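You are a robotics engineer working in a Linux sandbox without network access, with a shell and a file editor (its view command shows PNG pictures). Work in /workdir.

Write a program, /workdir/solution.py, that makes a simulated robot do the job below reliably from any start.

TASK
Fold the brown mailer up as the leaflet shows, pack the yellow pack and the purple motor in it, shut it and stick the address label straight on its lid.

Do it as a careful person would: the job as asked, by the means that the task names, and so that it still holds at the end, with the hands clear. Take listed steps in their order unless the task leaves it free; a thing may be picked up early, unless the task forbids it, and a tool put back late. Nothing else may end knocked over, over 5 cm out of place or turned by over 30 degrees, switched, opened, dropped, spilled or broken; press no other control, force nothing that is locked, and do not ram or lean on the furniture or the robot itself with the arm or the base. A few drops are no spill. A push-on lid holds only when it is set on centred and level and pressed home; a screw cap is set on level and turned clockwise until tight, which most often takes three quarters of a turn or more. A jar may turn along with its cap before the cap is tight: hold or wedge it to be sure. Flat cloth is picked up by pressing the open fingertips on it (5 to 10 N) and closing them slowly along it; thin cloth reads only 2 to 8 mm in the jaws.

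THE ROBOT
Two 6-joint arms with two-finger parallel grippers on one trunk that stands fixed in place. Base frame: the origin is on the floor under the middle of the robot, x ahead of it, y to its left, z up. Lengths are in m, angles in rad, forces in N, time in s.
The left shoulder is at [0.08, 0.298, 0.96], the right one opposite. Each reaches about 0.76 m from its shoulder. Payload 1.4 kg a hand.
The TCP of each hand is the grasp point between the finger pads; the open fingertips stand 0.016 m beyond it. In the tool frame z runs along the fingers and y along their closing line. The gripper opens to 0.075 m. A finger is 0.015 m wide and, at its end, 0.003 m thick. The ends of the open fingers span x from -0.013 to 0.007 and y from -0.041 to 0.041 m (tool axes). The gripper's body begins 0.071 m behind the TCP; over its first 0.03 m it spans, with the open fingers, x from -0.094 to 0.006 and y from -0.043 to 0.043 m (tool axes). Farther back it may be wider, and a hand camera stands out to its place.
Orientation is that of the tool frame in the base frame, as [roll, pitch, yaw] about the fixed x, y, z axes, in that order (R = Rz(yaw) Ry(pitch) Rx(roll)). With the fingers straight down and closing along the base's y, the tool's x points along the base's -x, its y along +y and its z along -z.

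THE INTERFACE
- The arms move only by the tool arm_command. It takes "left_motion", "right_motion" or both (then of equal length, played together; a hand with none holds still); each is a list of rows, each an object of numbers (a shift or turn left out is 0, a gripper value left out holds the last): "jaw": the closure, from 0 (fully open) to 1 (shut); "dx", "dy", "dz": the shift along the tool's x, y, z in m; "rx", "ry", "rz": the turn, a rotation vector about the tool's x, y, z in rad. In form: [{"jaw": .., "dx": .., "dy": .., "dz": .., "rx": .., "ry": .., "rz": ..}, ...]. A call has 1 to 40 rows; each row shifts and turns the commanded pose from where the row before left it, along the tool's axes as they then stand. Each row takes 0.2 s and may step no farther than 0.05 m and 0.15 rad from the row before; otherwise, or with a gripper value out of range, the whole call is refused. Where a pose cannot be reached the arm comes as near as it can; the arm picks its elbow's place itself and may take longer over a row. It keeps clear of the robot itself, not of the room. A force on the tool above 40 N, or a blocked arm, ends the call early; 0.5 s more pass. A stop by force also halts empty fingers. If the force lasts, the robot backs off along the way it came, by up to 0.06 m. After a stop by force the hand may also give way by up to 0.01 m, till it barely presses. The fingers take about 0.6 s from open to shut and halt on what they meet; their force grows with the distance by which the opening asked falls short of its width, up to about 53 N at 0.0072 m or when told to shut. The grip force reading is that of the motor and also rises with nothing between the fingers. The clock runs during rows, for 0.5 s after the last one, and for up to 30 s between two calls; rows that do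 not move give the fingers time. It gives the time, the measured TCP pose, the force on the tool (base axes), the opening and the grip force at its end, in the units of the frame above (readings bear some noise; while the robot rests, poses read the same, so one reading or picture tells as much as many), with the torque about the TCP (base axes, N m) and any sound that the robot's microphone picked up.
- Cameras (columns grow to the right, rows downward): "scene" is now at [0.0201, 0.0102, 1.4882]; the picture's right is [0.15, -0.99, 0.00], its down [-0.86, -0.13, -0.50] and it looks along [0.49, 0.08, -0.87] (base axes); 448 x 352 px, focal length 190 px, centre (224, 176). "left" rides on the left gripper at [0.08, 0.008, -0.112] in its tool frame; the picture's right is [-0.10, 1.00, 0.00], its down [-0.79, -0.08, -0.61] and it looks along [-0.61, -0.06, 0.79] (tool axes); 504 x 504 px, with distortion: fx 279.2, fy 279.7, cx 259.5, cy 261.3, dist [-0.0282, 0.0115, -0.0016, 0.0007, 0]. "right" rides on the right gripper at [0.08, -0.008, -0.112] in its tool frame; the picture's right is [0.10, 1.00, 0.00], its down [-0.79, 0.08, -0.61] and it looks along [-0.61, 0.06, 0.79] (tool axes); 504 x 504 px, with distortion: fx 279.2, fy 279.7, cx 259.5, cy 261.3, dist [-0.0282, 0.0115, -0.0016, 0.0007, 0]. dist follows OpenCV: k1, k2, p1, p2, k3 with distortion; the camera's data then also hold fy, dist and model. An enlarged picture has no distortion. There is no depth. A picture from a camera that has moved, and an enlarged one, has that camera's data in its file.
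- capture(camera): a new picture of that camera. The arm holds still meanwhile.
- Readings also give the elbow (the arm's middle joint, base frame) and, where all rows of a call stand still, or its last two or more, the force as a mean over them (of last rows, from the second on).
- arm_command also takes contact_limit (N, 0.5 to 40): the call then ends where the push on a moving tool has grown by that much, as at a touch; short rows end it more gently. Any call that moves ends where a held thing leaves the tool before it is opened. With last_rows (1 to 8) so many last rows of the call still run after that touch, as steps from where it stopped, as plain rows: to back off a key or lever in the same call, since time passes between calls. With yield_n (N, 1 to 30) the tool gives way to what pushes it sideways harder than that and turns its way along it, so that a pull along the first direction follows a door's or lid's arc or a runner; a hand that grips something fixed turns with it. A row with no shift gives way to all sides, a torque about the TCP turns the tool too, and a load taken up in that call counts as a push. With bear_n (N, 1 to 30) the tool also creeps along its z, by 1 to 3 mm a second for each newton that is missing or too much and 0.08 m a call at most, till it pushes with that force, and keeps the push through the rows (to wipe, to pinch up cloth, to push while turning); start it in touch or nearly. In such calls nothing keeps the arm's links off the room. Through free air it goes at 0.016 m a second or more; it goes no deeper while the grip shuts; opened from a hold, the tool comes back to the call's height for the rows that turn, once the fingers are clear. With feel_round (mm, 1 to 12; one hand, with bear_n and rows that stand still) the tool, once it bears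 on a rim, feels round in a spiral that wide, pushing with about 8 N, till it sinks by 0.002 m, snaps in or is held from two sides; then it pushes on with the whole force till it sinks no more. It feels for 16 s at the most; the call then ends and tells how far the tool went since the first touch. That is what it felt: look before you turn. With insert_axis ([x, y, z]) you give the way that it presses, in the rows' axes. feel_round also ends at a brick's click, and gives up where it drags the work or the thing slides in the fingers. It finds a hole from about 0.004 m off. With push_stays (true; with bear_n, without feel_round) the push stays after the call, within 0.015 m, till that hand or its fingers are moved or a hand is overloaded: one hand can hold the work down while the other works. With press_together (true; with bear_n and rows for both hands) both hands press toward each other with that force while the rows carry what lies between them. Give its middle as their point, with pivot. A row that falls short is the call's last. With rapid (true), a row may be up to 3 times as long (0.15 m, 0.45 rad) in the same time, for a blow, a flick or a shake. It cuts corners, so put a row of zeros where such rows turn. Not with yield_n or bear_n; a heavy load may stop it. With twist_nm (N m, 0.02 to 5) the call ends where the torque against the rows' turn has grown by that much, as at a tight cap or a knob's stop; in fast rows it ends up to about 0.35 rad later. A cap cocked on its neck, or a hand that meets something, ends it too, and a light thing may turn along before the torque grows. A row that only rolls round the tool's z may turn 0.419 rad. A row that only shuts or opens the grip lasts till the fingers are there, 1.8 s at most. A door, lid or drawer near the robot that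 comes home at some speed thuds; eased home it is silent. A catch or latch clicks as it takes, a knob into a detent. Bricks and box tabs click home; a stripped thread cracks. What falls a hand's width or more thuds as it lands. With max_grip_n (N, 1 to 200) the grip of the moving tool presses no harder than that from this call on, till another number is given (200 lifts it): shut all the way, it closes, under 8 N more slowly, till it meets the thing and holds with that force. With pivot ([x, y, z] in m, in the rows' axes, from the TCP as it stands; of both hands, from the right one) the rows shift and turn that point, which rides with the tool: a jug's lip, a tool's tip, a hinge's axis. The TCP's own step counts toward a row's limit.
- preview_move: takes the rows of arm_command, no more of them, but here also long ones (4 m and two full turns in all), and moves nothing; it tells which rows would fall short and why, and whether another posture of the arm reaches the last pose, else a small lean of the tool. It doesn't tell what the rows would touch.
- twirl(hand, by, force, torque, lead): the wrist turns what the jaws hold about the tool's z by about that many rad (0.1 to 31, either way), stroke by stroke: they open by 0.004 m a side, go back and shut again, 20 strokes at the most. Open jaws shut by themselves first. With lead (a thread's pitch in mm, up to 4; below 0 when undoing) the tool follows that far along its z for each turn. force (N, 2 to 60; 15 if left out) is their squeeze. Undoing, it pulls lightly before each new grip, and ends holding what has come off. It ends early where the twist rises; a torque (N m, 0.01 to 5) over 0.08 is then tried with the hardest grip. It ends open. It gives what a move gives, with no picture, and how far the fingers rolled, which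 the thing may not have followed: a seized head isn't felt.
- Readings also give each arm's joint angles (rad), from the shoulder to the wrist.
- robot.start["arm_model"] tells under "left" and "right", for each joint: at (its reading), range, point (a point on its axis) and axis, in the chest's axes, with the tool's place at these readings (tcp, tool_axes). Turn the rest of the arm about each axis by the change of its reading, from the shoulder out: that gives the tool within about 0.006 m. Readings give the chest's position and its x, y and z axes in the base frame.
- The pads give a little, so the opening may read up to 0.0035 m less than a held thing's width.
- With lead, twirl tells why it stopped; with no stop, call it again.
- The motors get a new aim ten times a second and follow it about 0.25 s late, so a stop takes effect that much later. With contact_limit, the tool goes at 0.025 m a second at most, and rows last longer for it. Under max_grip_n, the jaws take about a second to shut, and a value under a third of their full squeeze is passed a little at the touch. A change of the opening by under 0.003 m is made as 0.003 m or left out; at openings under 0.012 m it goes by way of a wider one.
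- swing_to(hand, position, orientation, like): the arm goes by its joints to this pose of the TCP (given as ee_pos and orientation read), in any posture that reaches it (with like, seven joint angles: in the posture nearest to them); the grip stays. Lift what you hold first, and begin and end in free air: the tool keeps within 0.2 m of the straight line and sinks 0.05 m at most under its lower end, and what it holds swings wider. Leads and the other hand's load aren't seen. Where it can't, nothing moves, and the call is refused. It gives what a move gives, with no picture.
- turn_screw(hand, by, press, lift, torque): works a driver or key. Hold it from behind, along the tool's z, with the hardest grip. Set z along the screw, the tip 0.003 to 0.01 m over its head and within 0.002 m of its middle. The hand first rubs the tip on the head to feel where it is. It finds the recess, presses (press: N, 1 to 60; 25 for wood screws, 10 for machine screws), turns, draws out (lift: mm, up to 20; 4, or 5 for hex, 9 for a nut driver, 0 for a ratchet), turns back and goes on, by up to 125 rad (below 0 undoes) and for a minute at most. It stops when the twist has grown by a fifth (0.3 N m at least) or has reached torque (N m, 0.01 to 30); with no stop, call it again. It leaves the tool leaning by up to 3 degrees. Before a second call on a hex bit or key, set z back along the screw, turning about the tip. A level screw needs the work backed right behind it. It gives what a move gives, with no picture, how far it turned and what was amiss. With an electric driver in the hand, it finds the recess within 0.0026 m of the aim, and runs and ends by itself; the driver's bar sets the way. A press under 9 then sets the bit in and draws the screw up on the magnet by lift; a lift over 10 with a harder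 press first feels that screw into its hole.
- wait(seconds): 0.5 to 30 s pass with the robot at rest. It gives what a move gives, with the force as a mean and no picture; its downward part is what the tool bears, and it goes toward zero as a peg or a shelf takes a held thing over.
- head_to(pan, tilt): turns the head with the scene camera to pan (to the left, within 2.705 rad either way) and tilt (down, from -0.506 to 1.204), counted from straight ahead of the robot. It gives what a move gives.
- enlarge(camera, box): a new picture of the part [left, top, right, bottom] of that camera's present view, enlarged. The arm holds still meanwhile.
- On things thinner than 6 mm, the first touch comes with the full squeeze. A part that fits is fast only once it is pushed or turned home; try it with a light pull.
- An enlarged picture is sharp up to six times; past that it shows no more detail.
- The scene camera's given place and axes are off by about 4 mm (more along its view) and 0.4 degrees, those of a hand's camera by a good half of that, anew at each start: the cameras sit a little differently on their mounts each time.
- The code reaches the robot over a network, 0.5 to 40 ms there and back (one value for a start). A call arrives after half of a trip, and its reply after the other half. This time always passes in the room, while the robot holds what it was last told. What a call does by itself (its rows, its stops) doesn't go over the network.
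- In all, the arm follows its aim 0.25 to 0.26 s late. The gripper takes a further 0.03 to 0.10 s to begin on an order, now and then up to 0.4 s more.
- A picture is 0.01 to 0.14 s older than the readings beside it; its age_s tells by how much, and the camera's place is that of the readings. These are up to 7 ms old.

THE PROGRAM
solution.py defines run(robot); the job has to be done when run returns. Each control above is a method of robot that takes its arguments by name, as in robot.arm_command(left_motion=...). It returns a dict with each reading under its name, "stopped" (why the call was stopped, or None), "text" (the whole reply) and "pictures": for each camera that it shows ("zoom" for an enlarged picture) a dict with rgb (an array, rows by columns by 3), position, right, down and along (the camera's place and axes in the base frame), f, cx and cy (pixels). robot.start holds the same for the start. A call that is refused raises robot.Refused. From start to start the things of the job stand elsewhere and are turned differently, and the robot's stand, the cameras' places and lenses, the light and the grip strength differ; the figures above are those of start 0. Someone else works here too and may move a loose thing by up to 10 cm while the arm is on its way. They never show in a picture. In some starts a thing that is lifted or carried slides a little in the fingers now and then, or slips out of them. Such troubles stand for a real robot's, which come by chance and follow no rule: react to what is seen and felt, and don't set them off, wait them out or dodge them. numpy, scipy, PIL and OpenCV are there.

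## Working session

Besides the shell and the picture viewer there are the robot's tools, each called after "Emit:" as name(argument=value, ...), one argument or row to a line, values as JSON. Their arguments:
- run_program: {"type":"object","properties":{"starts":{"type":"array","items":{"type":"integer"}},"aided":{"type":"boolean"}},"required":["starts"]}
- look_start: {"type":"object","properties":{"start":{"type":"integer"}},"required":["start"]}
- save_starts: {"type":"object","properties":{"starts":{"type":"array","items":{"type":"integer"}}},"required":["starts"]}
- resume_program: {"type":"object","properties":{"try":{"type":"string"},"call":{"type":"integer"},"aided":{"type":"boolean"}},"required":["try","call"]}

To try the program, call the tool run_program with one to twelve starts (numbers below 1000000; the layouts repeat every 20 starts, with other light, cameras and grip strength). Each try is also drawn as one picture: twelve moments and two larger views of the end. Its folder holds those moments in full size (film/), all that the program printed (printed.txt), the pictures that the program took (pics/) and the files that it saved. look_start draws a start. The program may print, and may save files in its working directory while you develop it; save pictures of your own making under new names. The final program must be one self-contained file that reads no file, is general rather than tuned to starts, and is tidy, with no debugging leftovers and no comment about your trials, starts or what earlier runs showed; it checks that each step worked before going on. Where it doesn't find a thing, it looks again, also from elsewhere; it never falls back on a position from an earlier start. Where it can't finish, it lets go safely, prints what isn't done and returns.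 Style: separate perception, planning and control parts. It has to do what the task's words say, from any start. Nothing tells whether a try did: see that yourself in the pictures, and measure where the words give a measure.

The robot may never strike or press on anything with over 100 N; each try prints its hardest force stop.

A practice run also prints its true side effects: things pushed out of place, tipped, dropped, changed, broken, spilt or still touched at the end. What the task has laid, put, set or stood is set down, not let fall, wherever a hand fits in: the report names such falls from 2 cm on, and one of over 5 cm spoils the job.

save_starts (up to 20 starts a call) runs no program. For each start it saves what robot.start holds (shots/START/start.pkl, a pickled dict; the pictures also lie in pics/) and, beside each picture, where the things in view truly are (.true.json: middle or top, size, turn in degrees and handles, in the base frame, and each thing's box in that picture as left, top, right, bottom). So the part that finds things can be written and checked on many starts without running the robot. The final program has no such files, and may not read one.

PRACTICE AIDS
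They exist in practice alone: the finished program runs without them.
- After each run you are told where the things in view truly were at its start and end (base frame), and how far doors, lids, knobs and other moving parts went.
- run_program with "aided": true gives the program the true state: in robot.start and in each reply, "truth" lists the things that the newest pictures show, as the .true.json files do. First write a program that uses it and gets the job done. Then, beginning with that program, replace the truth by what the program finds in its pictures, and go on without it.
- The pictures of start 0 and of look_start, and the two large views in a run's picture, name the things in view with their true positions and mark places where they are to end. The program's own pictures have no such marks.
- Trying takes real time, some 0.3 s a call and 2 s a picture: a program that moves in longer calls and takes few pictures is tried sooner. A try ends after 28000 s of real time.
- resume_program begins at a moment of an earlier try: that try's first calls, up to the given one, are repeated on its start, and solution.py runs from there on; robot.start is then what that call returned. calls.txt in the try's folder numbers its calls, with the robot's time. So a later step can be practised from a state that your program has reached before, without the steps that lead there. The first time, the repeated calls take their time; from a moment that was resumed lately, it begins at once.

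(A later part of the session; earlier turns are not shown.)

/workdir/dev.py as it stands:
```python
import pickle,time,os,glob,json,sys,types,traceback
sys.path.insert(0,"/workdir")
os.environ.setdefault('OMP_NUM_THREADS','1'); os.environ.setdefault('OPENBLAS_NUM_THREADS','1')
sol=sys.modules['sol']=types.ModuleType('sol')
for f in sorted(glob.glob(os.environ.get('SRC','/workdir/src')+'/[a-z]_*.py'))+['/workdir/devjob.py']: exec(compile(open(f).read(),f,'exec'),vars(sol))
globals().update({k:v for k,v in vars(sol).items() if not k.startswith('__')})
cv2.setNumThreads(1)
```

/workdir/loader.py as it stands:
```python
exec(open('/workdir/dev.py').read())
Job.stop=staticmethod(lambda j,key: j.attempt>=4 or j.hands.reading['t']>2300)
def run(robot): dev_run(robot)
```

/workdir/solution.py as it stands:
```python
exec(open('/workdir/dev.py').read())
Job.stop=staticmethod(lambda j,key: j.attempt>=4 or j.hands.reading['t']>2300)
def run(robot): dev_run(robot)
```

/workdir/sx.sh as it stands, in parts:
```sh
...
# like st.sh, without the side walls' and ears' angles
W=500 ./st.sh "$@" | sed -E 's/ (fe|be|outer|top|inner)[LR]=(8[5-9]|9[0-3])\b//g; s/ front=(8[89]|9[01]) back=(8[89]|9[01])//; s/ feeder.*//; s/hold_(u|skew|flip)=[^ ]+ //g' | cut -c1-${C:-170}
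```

```bash
cd /workdir && cp loader.py solution.py; for d in runs/095_*; do echo "== $d"; sed -n '/STEP/,$p' $d/log.txt | grep -vE '^     [12689] |close|confirm' | sed -E 's/feeder.*//; s/\([^)]*\)//g' | cut -c1-120 | head -18; done
```

```text
== runs/095_start55205
STEP fetch motor try 0 call 62 t=86
  plan move the motor left quarter=3.65 tilt=37.5 lean=-0.00345 turn=0.544 about=-0.0551 room 19 cost 2 1s 
     3 c73 l o5 e[-1, 2, -2] F[-1, 0, 0] | 478 4 -107.0
     4 c74 l o5 e[-6, 2, -14] F[-3, 0, -1] | 478 4 -107.0
     7 c80 l o5 e[-2, 0, 0] F[0, 0, 0] | 478 4 -107.0
     10 c83 l o16 e[1, 0, 0] F[0, 0, 0] | 478 4 -107.0
  look p85 472 6 -106.4  | pack 428 324 60  motor 352 387 161  
STEP fetch pack try 0 call 86 t=113
  plan move the pack left quarter=1.01 tilt=15.4 lean=-0.00105 turn=-0.0103 about=0.953 room 19 cost 2 1s 
     3 c97 l o55 e[0, 1, -1] F[0, 0, 1] | 478 4 -107.0
     4 c98 l o55 e[-2, 0, -5] F[0, -1, 0] | 478 4 -107.0
     7 c103 l o55 e[-3, 0, 0] F[-1, -1, 4] | 478 4 -107.0
     10 c106 l o62 e[-2, 2, -5] F[0, 0, -1] | 478 4 -107.0
  look p108 472 6 -106.4  | pack 469 371 165  motor 353 387 165  
STEP fetch motor try 0 call 109 t=140
  plan move the motor left quarter=0.0154 tilt=-0.037 lean=0.00371 turn=-0.000608 about=-0.688 room 29 cost 1 1s 
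     3 c120 l o5 e[1, 0, 0] F[0, 0, 1] | 478 4 -107.0
     4 c121 l o5 e[-1, 0, -4] F[0, 0, -1] | 478 4 -107.0
== runs/095_start55218
STEP fetch motor try 0 call 62 t=76
  plan move the motor left quarter=0.215 tilt=0.00178 lean=-0.000988 turn=-0.0328 about=-0.984 room 29 cost 1 1s 
     3 c73 l o5 e[-1, 0, -2] F[0, 1, 0] | 508 -61 -90.0
     4 c74 l o5 e[-3, -1, -6] F[1, -1, -1] | 508 -61 -90.0
     7 c80 l o5 e[3, 1, 1] F[0, -1, -1] | 508 -61 -90.0
     10 c83 l o16 e[-2, 1, -1] F[0, 0, -1] | 508 -61 -90.0
  look p85 507 -62 -90.1 front=3  | pack 658 123 129  motor 388 305 178  
STEP fetch pack try 0 call 86 t=101
  plan move the pack left quarter=0.21 tilt=37.2 lean=0.0135 turn=8.41 about=1 room 18 cost 3 1s 
     3 c96 l o41 e[0, 0, -2] F[2, 0, 0] | 508 -61 -90.0
     4 c97 l o41 e[-5, 2, -13] F[-4, 1, -1] | 508 -61 -90.0
     7 c102 l o41 e[-5, 0, -2] F[-2, 0, 2] | 508 -61 -90.0
     10 c105 l o62 e[1, 0, -3] F[1, 0, -1] | 508 -61 -90.0
  look p107 507 -62 -90.2 front=3  | pack 493 304 15  motor 388 304 180  
STEP fetch motor try 0 call 108 t=128
  plan move the motor left quarter=0.0698 tilt=0.00102 lean=-0.000755 turn=-0.00192 about=-0.454 room 29 cost 1 1s 
     3 c117 l o5 e[0, 0, -2] F[0, 0, 0] | 508 -61 -90.0
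     4 c118 l o5 e[0, 0, -5] F[0, 1, 0] | 508 -61 -90.0
```

```bash
cd /workdir && ls && wc -l src/*.py && cat build.py
```

```text
a.txt
allplan.py
b.txt
build.py
ca.py
cal3.pkl
cal9.pkl
col.py
col2.pkl
col2.py
col3.npy
col3.py
dev.py
devjob.py
drag.py
drop.py
dry.py
e1.py
e2.py
e3.py
e4.py
e5.py
e6.py
ear.sh
ed.py
errors72.pkl
exp.py
expl.py
final.py
it.py
kin.py
last.sh
lg.sh
loader.py
log.txt
mont.py
mv.py
o1.txt
o2.txt
o3.py
o4.py
o5.py
o6.py
o7.py
old
ov.sh
pics
pv.py
replan.py
rooms.py
runs
sc.py
shots
sol_dev.py
sol_main.py
solution.py
src
src_v1
src_v2
src_v3
src_v4
src_v5
src_v6
src_v7
src_v8
src_v9
st.sh
start0
sx.sh
t10.py
t11.py
t12.py
t13.py
t14.py
t15.py
t16.py
t17.py
t18.py
t19.py
t2.py
t20.py
t21.py
t22.py
t23.py
t24.py
t25.py
t3.py
t4.py
t5.py
t6.py
t7.py
t8.py
t9.py
tl.py
top.py
tv.py
v
vis0.py
vt.py
why.py
wing.sh
zm.py
   148 src/a_geom.py
   123 src/b_arm.py
    63 src/c_box.py
   369 src/d_see.py
   223 src/e_clear.py
   276 src/f_plan.py
   107 src/g_moves.py
   239 src/h_ctrl.py
   851 src/i_steps.py
   319 src/j_job.py
  2718 total
"""concatenates src into one file, without the development hooks"""
import glob,re,sys
s=''.join(open(f).read() for f in sorted(glob.glob('/workdir/src/[a-z]_*.py')))
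s=re.sub(r'\n *self\.(note|starting)\(.*\)(?=\n)','',s)
s=re.sub(r'self\.chosen\(what, (.*), elsewhere\)',r'\1',s)
s=s.replace('self.bare','bare')
s=re.sub(r'self\.noticed\(trouble\)','report(trouble)',s) if 'def report' in s else re.sub(r'\n *self\.noticed\(.*\)(?=\n)','',s)
compile(s,'x','exec'); open(sys.argv[1] if len(sys.argv)>1 else '/workdir/final.py','w').write(s); print(len(s.split('\n')),'lines')
```

```bash
cd /workdir && cp -r src src_v10 && cat src/j_job.py
```

```text
# ======================================================================================
# The job as a whole
# ======================================================================================
BENCH_HEIGHT = 0.75        # only a first guess: the size of the blank in the picture gives the true one
WITHIN_REACH = block((0.17, -0.55, BENCH_HEIGHT), (0.85, 0.62, BENCH_HEIGHT))
HEAD_TURNS = ((0.0, 1.05), (0.35, 0.95), (-0.3, 0.95))
MOST_ATTEMPTS = 6
SHUT = 84                  # degrees of the lid, as seen
TUCK_STOP = 96             # degrees from which a wing stops the tuck flap as that is bent over


class Job(Steps):
    """Looks, does the first step that is not yet done, and looks again."""

    def __init__(self, robot):
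        self.arms = {hand: Arm(robot.start, hand) for hand in HANDS}
        self.hands = Hands(robot, self.arms)
        self.eyes = Eyes(self.hands)
        self.scene = Scene(pose([0.4, 0, BENCH_HEIGHT]), {}, {}, BENCH_HEIGHT)
        self.attempt, self.attempts, self.relocations, self.hints = 0, Counter(), Counter(), {}
        self.done, self.script, self.label, self.label_grip = set(), None, None, {}

    # ---- getting ready ---------------------------------------------------------------
    def aside(self, hand):
        """Where a hand is out of the way. Its jaws stay as they are, so that they take nothing along."""
        return Way(pose([0.26, 0.56 if hand == "left" else -0.48, BENCH_HEIGHT + 0.21], DOWN), self.hands.way[hand].opening)

    def clear_view(self):
        away = {hand: self.aside(hand) for hand in HANDS if np.linalg.norm((self.hands.pose(hand) - self.aside(hand).T)[:3, 3]) > 0.05}
        if away:
            self.hands.travel(away, self.scene)
        for hand in HANDS:
            self.hands.make_sure(hand)

    def prepare(self):
        """Finds everything and calibrates the hands on the blank, which has to lie still meanwhile."""
        calibrated = set()
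        for pan, tilt in HEAD_TURNS:
            try:
                self.clear_view()
                if not calibrated:
                    self.survey()
                for hand in 2 * HANDS:
                    if hand not in calibrated and self.calibrate(hand) & self.lay_still():
                        calibrated.add(hand)
                if len(calibrated) == 2:
                    return
            except Trouble as trouble:
                self.noticed(trouble)
                self.eyes.turn_head(pan, tilt)
        raise Trouble("the flat mailer was not found")

    def lay_still(self):
        """Whether the flat blank still lies where it was found."""
        before = self.scene
        self.look()
        box = self.scene.laid_flat().box
        still = np.abs(apply(box, EDGE_POINT) - apply(before.box, EDGE_POINT)).max() < 0.003
        self.scene = self.scene.but(before.box if still else box, **before.angles)
        return still

    def survey(self):
        """Finds the board and the flat blank, which also shows how the head's camera is tilted."""
        self.eyes.board = None
        self.eyes.board = find_board(self.eyes.zoom(WITHIN_REACH, 0), BENCH_HEIGHT)
        if self.eyes.board is None:
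            raise Trouble("the board is not in sight")
        overview = self.eyes.zoom(self.eyes.board, 0.03)
        box = mailer_at(centred(overview, varied(state_of(self.scene), ["yaw"], np.arange(0, 360, 6)), BENCH_HEIGHT)[None], BENCH_HEIGHT)[0][0]
        view = self.eyes.zoom(apply(box, EDGE_POINT), 0.04)
        box = box @ twist(fit_blank(view, lambda x: box @ twist(x), np.array([0.015, 0.015, 0.01, 0.015, 0.015, 0.06]), 24))
        floor = box[2, 3]
        level = pose(box[:3, 3], rot(Z * yaw_of(box)))
        self.eyes.mount = self.eyes.mount @ inv(view.T) @ level @ inv(box) @ view.T
        overview.T = level @ inv(box) @ overview.T
        self.eyes.board = find_board(overview, floor)
        self.scene = Scene(level, {}, {}, floor, self.eyes.board)
        for name in SIZES:
            self.find(name, overview)

    def calibrate(self, hand):
        """Shows the blank to a hand's camera from several postures, to learn where that hand truly is."""
        arm, taken, sights = self.arms[hand], [], []

        def sighted(q, view, camera, reach):
            tool = arm.true_pose(q) @ arm.mount
            view.T = tool @ camera
            with suppress(Trouble):
                x = fit_blank(view, lambda x: tool @ inv(twist(x)) @ inv(tool) @ self.scene.box, np.repeat([0.02, 0.07], 3), reach)
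                return [(q, tool @ twist(x))]
            return []

        for q in viewpoints(arm, self.scene, self.hands.limb(other_than(hand)), *self.eyes.from_hand(hand)):
            with suppress(NoRoom):
                self.hands.travel({hand: Way(arm.true_pose(q))}, self.scene)
                self.hands.wait(0.5)
                taken.append((arm.solve(self.hands.pose_as_read(hand)), *self.eyes.from_hand(hand)))
                sights += sighted(*taken[-1], 16 if len(sights) > 1 else 48)
                if sights:
                    arm.calibrate(*zip(*sights))
        sights = [sight for shot in taken for sight in sighted(*shot, 16)]
        return len(sights) >= 5 and arm.calibrate(*zip(*sights)) < 0.003

    # ---- looking ---------------------------------------------------------------------
    def doubts(self, worked):
        """How far each part of the mailer's state may well differ from what is expected after work on these folds."""
        doubt = {**dict.fromkeys(FOLDS, 4.0), "x": 0.01, "y": 0.01, "yaw": 5, "lid": 0.5, "tuck": 1.0}
        doubt["tip"] = 0.3 if "back" in self.done else 15
        if "L" in self.done and "R" in self.done:
            doubt.update({name: 0.3 for name in FOLDS if "ear" in name}, front=1, back=1, lid=2, tuck=4)
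        return {**doubt, **dict.fromkeys(worked, 20.0)}

    def view_mailer(self):
        P = np.vstack(list(self.scene.points.values()))
        return self.eyes.zoom(np.vstack([P, P.mean(0) + 0.15 * (X + Y), P.mean(0) - 0.15 * (X + Y)]), 0.05)

    def look(self, worked=(), or_else=()):
        """Brings the scene up to date, starting from what is expected or else from these scenes."""
        self.clear_view()
        for _ in range(2):
            before, view = self.scene, self.view_mailer()
            seen = max((follow_mailer(view, scene, self.doubts(worked)) for scene in (before, *or_else)), key=lambda found: found[1])[0]
            self.scene = before.with_mailer_moved(seen.box @ inv(before.box)).but(**seen.angles)
            if np.linalg.norm((seen.box - before.box)[:2, 3]) < 0.04:
                break
        outside = [name for name in SIZES if not (self.scene.holds(name) and (self.covered() or self.find(name, view)))]
        overview = self.eyes.zoom(self.scene.board, 0.03)
        for name in outside:
            self.find(name, overview)
        if self.scene.angles["lid"] > 60:
            lid = apply(self.scene.panel("lid"), PANEL_CORNERS["lid"])
            self.label = find_label(view, lid[:, 2].mean() + CARD / 2, lid, False)

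    def find(self, name, view):
        if name == "feeder":
            T = None if "label" in self.done else find_label(view, self.scene.floor - CARD / 2 - FEEDER_BODY[:, 2].min(), self.scene.board)
            T = T if T is None else T @ inv(LABEL_ON_FEEDER)
        else:
            T = find_item(view, name, self.scene)
        if T is not None:
            self.scene = self.scene.placed(name, T)
        return T is not None

    def find_closely(self, name):
        """Looks at a thing from near by; where it does not show, from other places too."""
        for turn in (None, *HEAD_TURNS):
            if name in self.scene.blocks and self.find(name, self.eyes.zoom(self.scene.blocks[name][0][None, :3, 3], 0.09)):
                return
            if turn:
                self.eyes.turn_head(*turn)
            self.find(name, self.eyes.zoom(self.scene.board, 0.1))
        raise Trouble(f"the {name} is not in sight")

    def check_unmoved(self):
        """With the hands near: the board must not show where the mailer should be."""
        view = self.view_mailer()
        inside = (cv2.erode(np.uint8(mailer_mask(view, self.scene)), np.ones((11, 11))) > 0) & ~view.hidden
        self.bare = (view.green & inside).sum() / (inside.sum() + 1000)
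        if self.bare > 0.04:
            raise Postponed("the mailer has been moved")

    def confirm(self, hand, name, T):
        """Just before the grip: the hand's camera must show the thing where it is expected."""
        view, size = self.eyes.from_hand(hand)[0], SIZES[name]
        corners, colour = {"pack": (block(-size / 2, size / 2), view.yellow | (view.card > 0.5)), "motor": (MOTOR_BODY, view.purple),
                           "feeder": (apply(LABEL_ON_FEEDER, LABEL), view.white)}[name]
        expected = paint(colour.shape, [view.pixels(apply(T, corners))]) * ~view.hidden
        patches = blobs(colour & (cv2.dilate(expected, np.ones((25, 25))) > 0), 20)
        shown = paint(colour.shape, [np.vstack(patches)] if patches else [])
        self.bare = 1 - (shown * expected).sum() / (expected.sum() + 1)
        if self.bare > 0.5 + 0.1 * self.attempt:
            raise Postponed(f"the {name} has been moved")

    # ---- what comes next -------------------------------------------------------------
    def rolled(self, tag):
        return sum(self.scene.angles[part + tag] for part in SIDE_PARTS) > 235 and self.scene.angles["outer" + tag] > 80

    def covered(self):
        """Whether the lid or its tuck flap hangs over what is in the mailer."""
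        return self.scene.angles["lid"] > 30 or self.scene.angles["tuck"] > 40

    def astray(self, name):
        """Whether an item in the mailer lies so far from its place that the other one or the lid's flaps may not fit in."""
        u, v, _ = apply(inv(self.scene.box), self.scene.blocks[name][0][:3, 3])
        low, high = ITEMS[name]["span"]
        return max(low - u, u - high, SIZES[name][0] / 2 - 0.046 - v) > 0.002 * self.attempts["nudge", (name,)] ** 3

    def next_fold(self):
        """The next step on the walls, its arguments and the folds that it works on; None when they stand."""
        angles, open_sides = self.scene.angles, [tag for tag in "LR" if not self.rolled(tag)]
        self.done -= {*open_sides, *["seated" + tag for tag in open_sides]}
        if len(open_sides) == 2:
            if angles["back"] > 84.5 - 2.5 * self.attempts["crease again"]:
                self.done.add("back")
            if angles["front"] < 33 or angles["back"] < 27:
                return self.begin, (), ("front", "back")
            if angles["front"] < (50 if "back" in self.done and self.attempts["crease_front", ()] else 70):
                return self.crease_front, (), ("front", "front_earL", "front_earR")
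            if "back" not in self.done:
                return self.crease_back, (), ("back", "back_earL", "back_earR")
        for wall in ("back", "front"):
            for tag in open_sides:
                if angles[wall + "_ear" + tag] < (80 if self.attempts["fold_ear", (wall, tag)] < 2 and angles["outer" + tag] < 20 else 72):
                    if wall == "back" and len(open_sides) == 2 and angles["back"] > 78 + 3 * self.attempts["set_back_wall", (68,)] ** 2:
                        return self.set_back_wall, (68,), ("back",)
                    return self.fold_ear, (wall, tag), (wall + "_ear" + tag, "back", "front")
        for tag in sorted("LR", key=lambda tag: (tag in open_sides, angles["wing" + tag] > 6)):
            if len(open_sides) == 2 and abs(angles["back"] - 88) > 2 + self.attempts["set_back_wall", (87,)] ** 2:
                return self.set_back_wall, (87,), ("back",)
            if tag in open_sides and angles["wing" + tag] > 6 + 5 * int(self.attempts["flatten_wing", (tag,)]) ** 2:
                return self.flatten_wing, (tag,), ("wing" + tag, "back")
            loose = tag not in self.done and self.done >= {"seatedL", "seatedR"} and self.attempts["roll_side", (tag,)] < 3
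            if tag in open_sides or loose:
                return self.roll_side, (tag,), [part + tag for part in SIDE_PARTS]
            if "seated" + tag not in self.done and self.attempts["seat_side", (tag,)] < 3:
                return self.seat_side, (tag,), ()

    def next_step(self):
        angles = self.scene.angles
        if angles["lid"] < SHUT:
            if self.next_fold():
                return self.next_fold()
            for name in ITEMS:
                if not self.scene.holds(name):
                    return self.pack, (name,), ()
                if not self.covered() and self.astray(name):
                    return self.nudge, (name,), ()
            for tag in "LR":
                if angles["wing" + tag] < 88 - 7 * self.attempts["fold_wing", (tag,)]:
                    return self.fold_wing, (tag,), ("wing" + tag,)
            if angles["tuck"] < 40 and angles["lid"] < 20:
                if max(angles["wingL"], angles["wingR"]) < TUCK_STOP and self.attempts["fold_wing", ("L",)] < 2:
                    return self.fold_wing, ("L",), ("wingL",)
                return self.fold_tuck, (), ("tuck",)
            if 42 < angles["lid"] < 62 and self.attempts["open_lid", ()] < self.attempts["shut_lid", ()]:
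                return self.open_lid, (), ("lid", "tuck")
            return self.shut_lid, (), ("lid", "tuck")
        if self.label is None:
            return self.stick_label, (), ()
        if "smoothed" not in self.done:
            return self.smooth_label, (), ()

    def begin(self):
        """Raises the front wall; if it lies out of reach, the blank is turned first."""
        for top in (77, 71):
            try:
                return self.raise_front(top)
            except NoRoom:
                if self.script:
                    raise
        self.turn_blank()
        raise Postponed

    def work(self):
        while self.next_step():
            step, arguments, worked = self.next_step()
            key = step.__name__, arguments
            self.attempt, self.script, before = int(self.attempts[key]), None, self.scene
            self.starting(key)
            if self.attempt >= MOST_ATTEMPTS:
                raise Trouble("the step " + key[0].replace("_", " ") + " fails again and again")
            or_else = [before.but(lid=lid, tuck=65) for lid in (20, 45) if "lid" in worked]
            try:
                step(*arguments)
                self.attempts[key] += 1
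            except Trouble as trouble:
                self.noticed(trouble)
                self.attempts[key] += 0.25 if isinstance(trouble, Postponed) else 1
                worked = [*worked, *(name for name in FOLDS if name in str(trouble).split())]
                or_else = [before, *or_else] if self.script else []
                self.let_go()
            try:
                self.look(worked, or_else)
            except Trouble as trouble:
                self.noticed(trouble)
                self.let_go()
                self.clear_view()
                self.scene, expected = before, self.scene
                self.look(FOLDS, [expected])

    def left_undone(self):
        """The parts of the job that the last look does not show done."""
        scene = self.scene
        straight = self.label is not None and abs(np.sin(yaw_of(inv(scene.box) @ self.label))) < sin(8)
        done = {"folding the mailer up": self.rolled("L") and self.rolled("R"),
                **{"packing the " + name: scene.holds(name) for name in ITEMS},
                "shutting the lid": scene.angles["lid"] >= SHUT, "sticking the label on straight": straight and "smoothed" in self.done}
        return [part for part in done if not done[part]]

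    def let_go(self):
        """Eases off, opens the jaws and draws the hands back, the one that holds the mailer last."""
        script = self.script or Script(HANDS[0], self.scene)
        for hand in (script.hand, other_than(script.hand)):
            here = Way(self.hands.pose(hand), 0 if self.label_grip else min(self.hands.opening(hand) + script.release, FULL_OPENING))
            near = self.scene.room(self.hands.limb(hand), tips_may_touch=False)[0] < 0.012 or here.T[2, 3] < self.scene.floor + 0.04
            for w in (here, here.backed(0.04).moved(0.005 * Z), here.backed(0.08).moved(0.02 * Z))[:3 if near else 1]:
                with suppress(Trouble):
                    self.hands.go(hand, w, step=0.012)
            with suppress(Trouble):
                self.hands.go(hand, self.hands.way[hand], max_grip_n=200)


def report(trouble):
    if str(trouble):
        print("Trouble:", trouble)


def run(robot):
    job = Job(robot)
    try:
        job.prepare()
        job.work()
    except Exception as trouble:
        report(trouble)
        job.let_go()
    undone = job.left_undone()
    print("Not done: " + "; ".join(undone) if undone else "The mailer is packed, shut and labelled.")
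```

```bash
cd /workdir && (time timeout 550 python dry.py 3 2>&1 | tail -30 | cut -c1-200)
```

```text
STEP fold_wing L try 0 call 252 t=478
  plan fold the wingL left hold_u=0.0413 hold_skew=18 hold_flip=-0.308 heading=-0.263 tilt=35.8 roll=-74.7 last_heading=50.2 last_tilt=63.3 last_roll=-73.8 turn_at=100 v=0.162 room 16 cost 4 4s 
  look 472 20 -90.0 front=89 back=89 feL=87 beL=87 outerL=90 topL=90 innerL=90 wingL=92 feR=87 beR=87 outerR=90 topR=90 innerR=90 packIN 35 4 90 motorIN -25 4 -90 feeder 449 -325 -90
STEP fold_wing R try 0 call 261 t=506
  plan fold the wingR right hold_u=0.028 hold_skew=-12 hold_flip=0.62 heading=178 tilt=43.6 roll=-111 last_heading=162 last_tilt=75 last_roll=2.75 turn_at=79.3 v=0.166 room 6 cost 15 4s 
  plan fold the wingR right hold_u=0.028 hold_skew=-11.3 hold_flip=0.036 heading=183 tilt=38.9 roll=-102 last_heading=162 last_tilt=75 last_roll=-1.57 turn_at=70.3 v=0.164 room 6 cost 14 6s ELSEWHERE 
  look 472 20 -90.0 front=89 back=89 feL=87 beL=87 outerL=90 topL=90 innerL=90 wingL=92 feR=87 beR=87 outerR=90 topR=90 innerR=90 wingR=92 packIN 35 4 90 motorIN -25 4 -90 feeder 449 -325 -90
STEP fold_wing L try 1 call 270 t=537
  plan fold the wingL left hold_u=0.0314 hold_skew=9.48 hold_flip=-0.981 heading=41 tilt=12.7 roll=-9.2 last_heading=40.6 last_tilt=63.3 last_roll=-15.6 turn_at=77.1 v=0.162 room 7 cost 12 4s 
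  plan fold the wingL left hold_u=0.0308 hold_skew=9.84 hold_flip=-0.88 heading=34.8 tilt=6.69 roll=-11.7 last_heading=40.9 last_tilt=63.3 last_roll=-16.1 turn_at=60.8 v=0.162 room 7 cost 12 6s ELSEWH
  look 472 20 -90.0 front=89 back=89 feL=87 beL=87 outerL=90 topL=90 innerL=90 wingL=92 feR=87 beR=87 outerR=90 topR=90 innerR=90 wingR=92 packIN 35 4 90 motorIN -25 4 -90 feeder 449 -325 -90
STEP fold_tuck try 0 call 279 t=564
  plan fold the tuck flap left u=0.04 slant=60 flip=0.517 reach=0.025 room 2 cost 17 2s 
  plan fold the tuck flap left u=0.04 slant=60 flip=0.31 reach=0.038 room 16 cost 1 5s ELSEWHERE 507 -22 -98.3 fr
  plan move the mailer left u=-0.032 skew=-7.3 flip=0.799 room 19 cost 1 1s 
  TROUBLE Postponed 
  look 507 -22 -98.3 front=89 back=89 feL=87 beL=87 outerL=90 topL=90 innerL=90 wingL=92 feR=87 beR=87 outerR=90 topR=90 innerR=90 wingR=92 packIN 35 4 90 motorIN -25 4 -90 feeder 449 -325 -90
STEP fold_tuck try 0 call 290 t=581
  plan fold the tuck flap left u=0.04 slant=60 flip=0.417 reach=0.038 room 16 cost 1 2s 
  look 507 -22 -98.3 front=89 back=89 tuck=52 feL=87 beL=87 outerL=90 topL=90 innerL=90 wingL=92 feR=87 beR=87 outerR=90 topR=90 innerR=90 wingR=92 packIN 35 4 90 motorIN -25 4 -90 feeder 449 -325 -90
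STEP shut_lid try 0 call 298 t=605
  plan shut the lid right u=0.00742 across=-35 flip=-0.191 first_lean=5 room 15 cost 11 3s 
  look 507 -22 -98.3 front=89 back=89 lid=90 tuck=90 feL=87 beL=87 outerL=90 topL=90 innerL=90 wingL=92 feR=87 beR=87 outerR=90 topR=90 innerR=90 wingR=92 packIN 35 4 90 motorIN -25 4 -90 feeder 449 -
STEP stick_label try 0 call 307 t=629
  plan stick the label on right u=-3.06e-05 slant=55 skew=-21.5 flip=-1 last_slant=28.3 hold_heading=-8.73 hold_tilt=48 room 13 cost 22 2s 
  look 507 -22 -98.3 front=89 back=89 lid=90 tuck=90 feL=87 beL=87 outerL=90 topL=90 innerL=90 wingL=92 feR=87 beR=87 outerR=90 topR=90 innerR=90 wingR=92 packIN 35 4 90 motorIN -25 4 -90 feeder 449 -
STEP smooth_label try 0 call 324 t=660
  plan press the label on right tilt=15.6 flip=-0.297 room 18 cost 3 1s 
  look 507 -22 -98.3 front=89 back=89 lid=90 tuck=90 feL=87 beL=87 outerL=90 topL=90 innerL=90 wingL=92 feR=87 beR=87 outerR=90 topR=90 innerR=90 wingR=92 packIN 35 4 90 motorIN -25 4 -90 feeder 449 -
DONE 688.2999999999989 146.466388229
real	2m26.631s
user	2m25.863s
sys	0m0.653s
```

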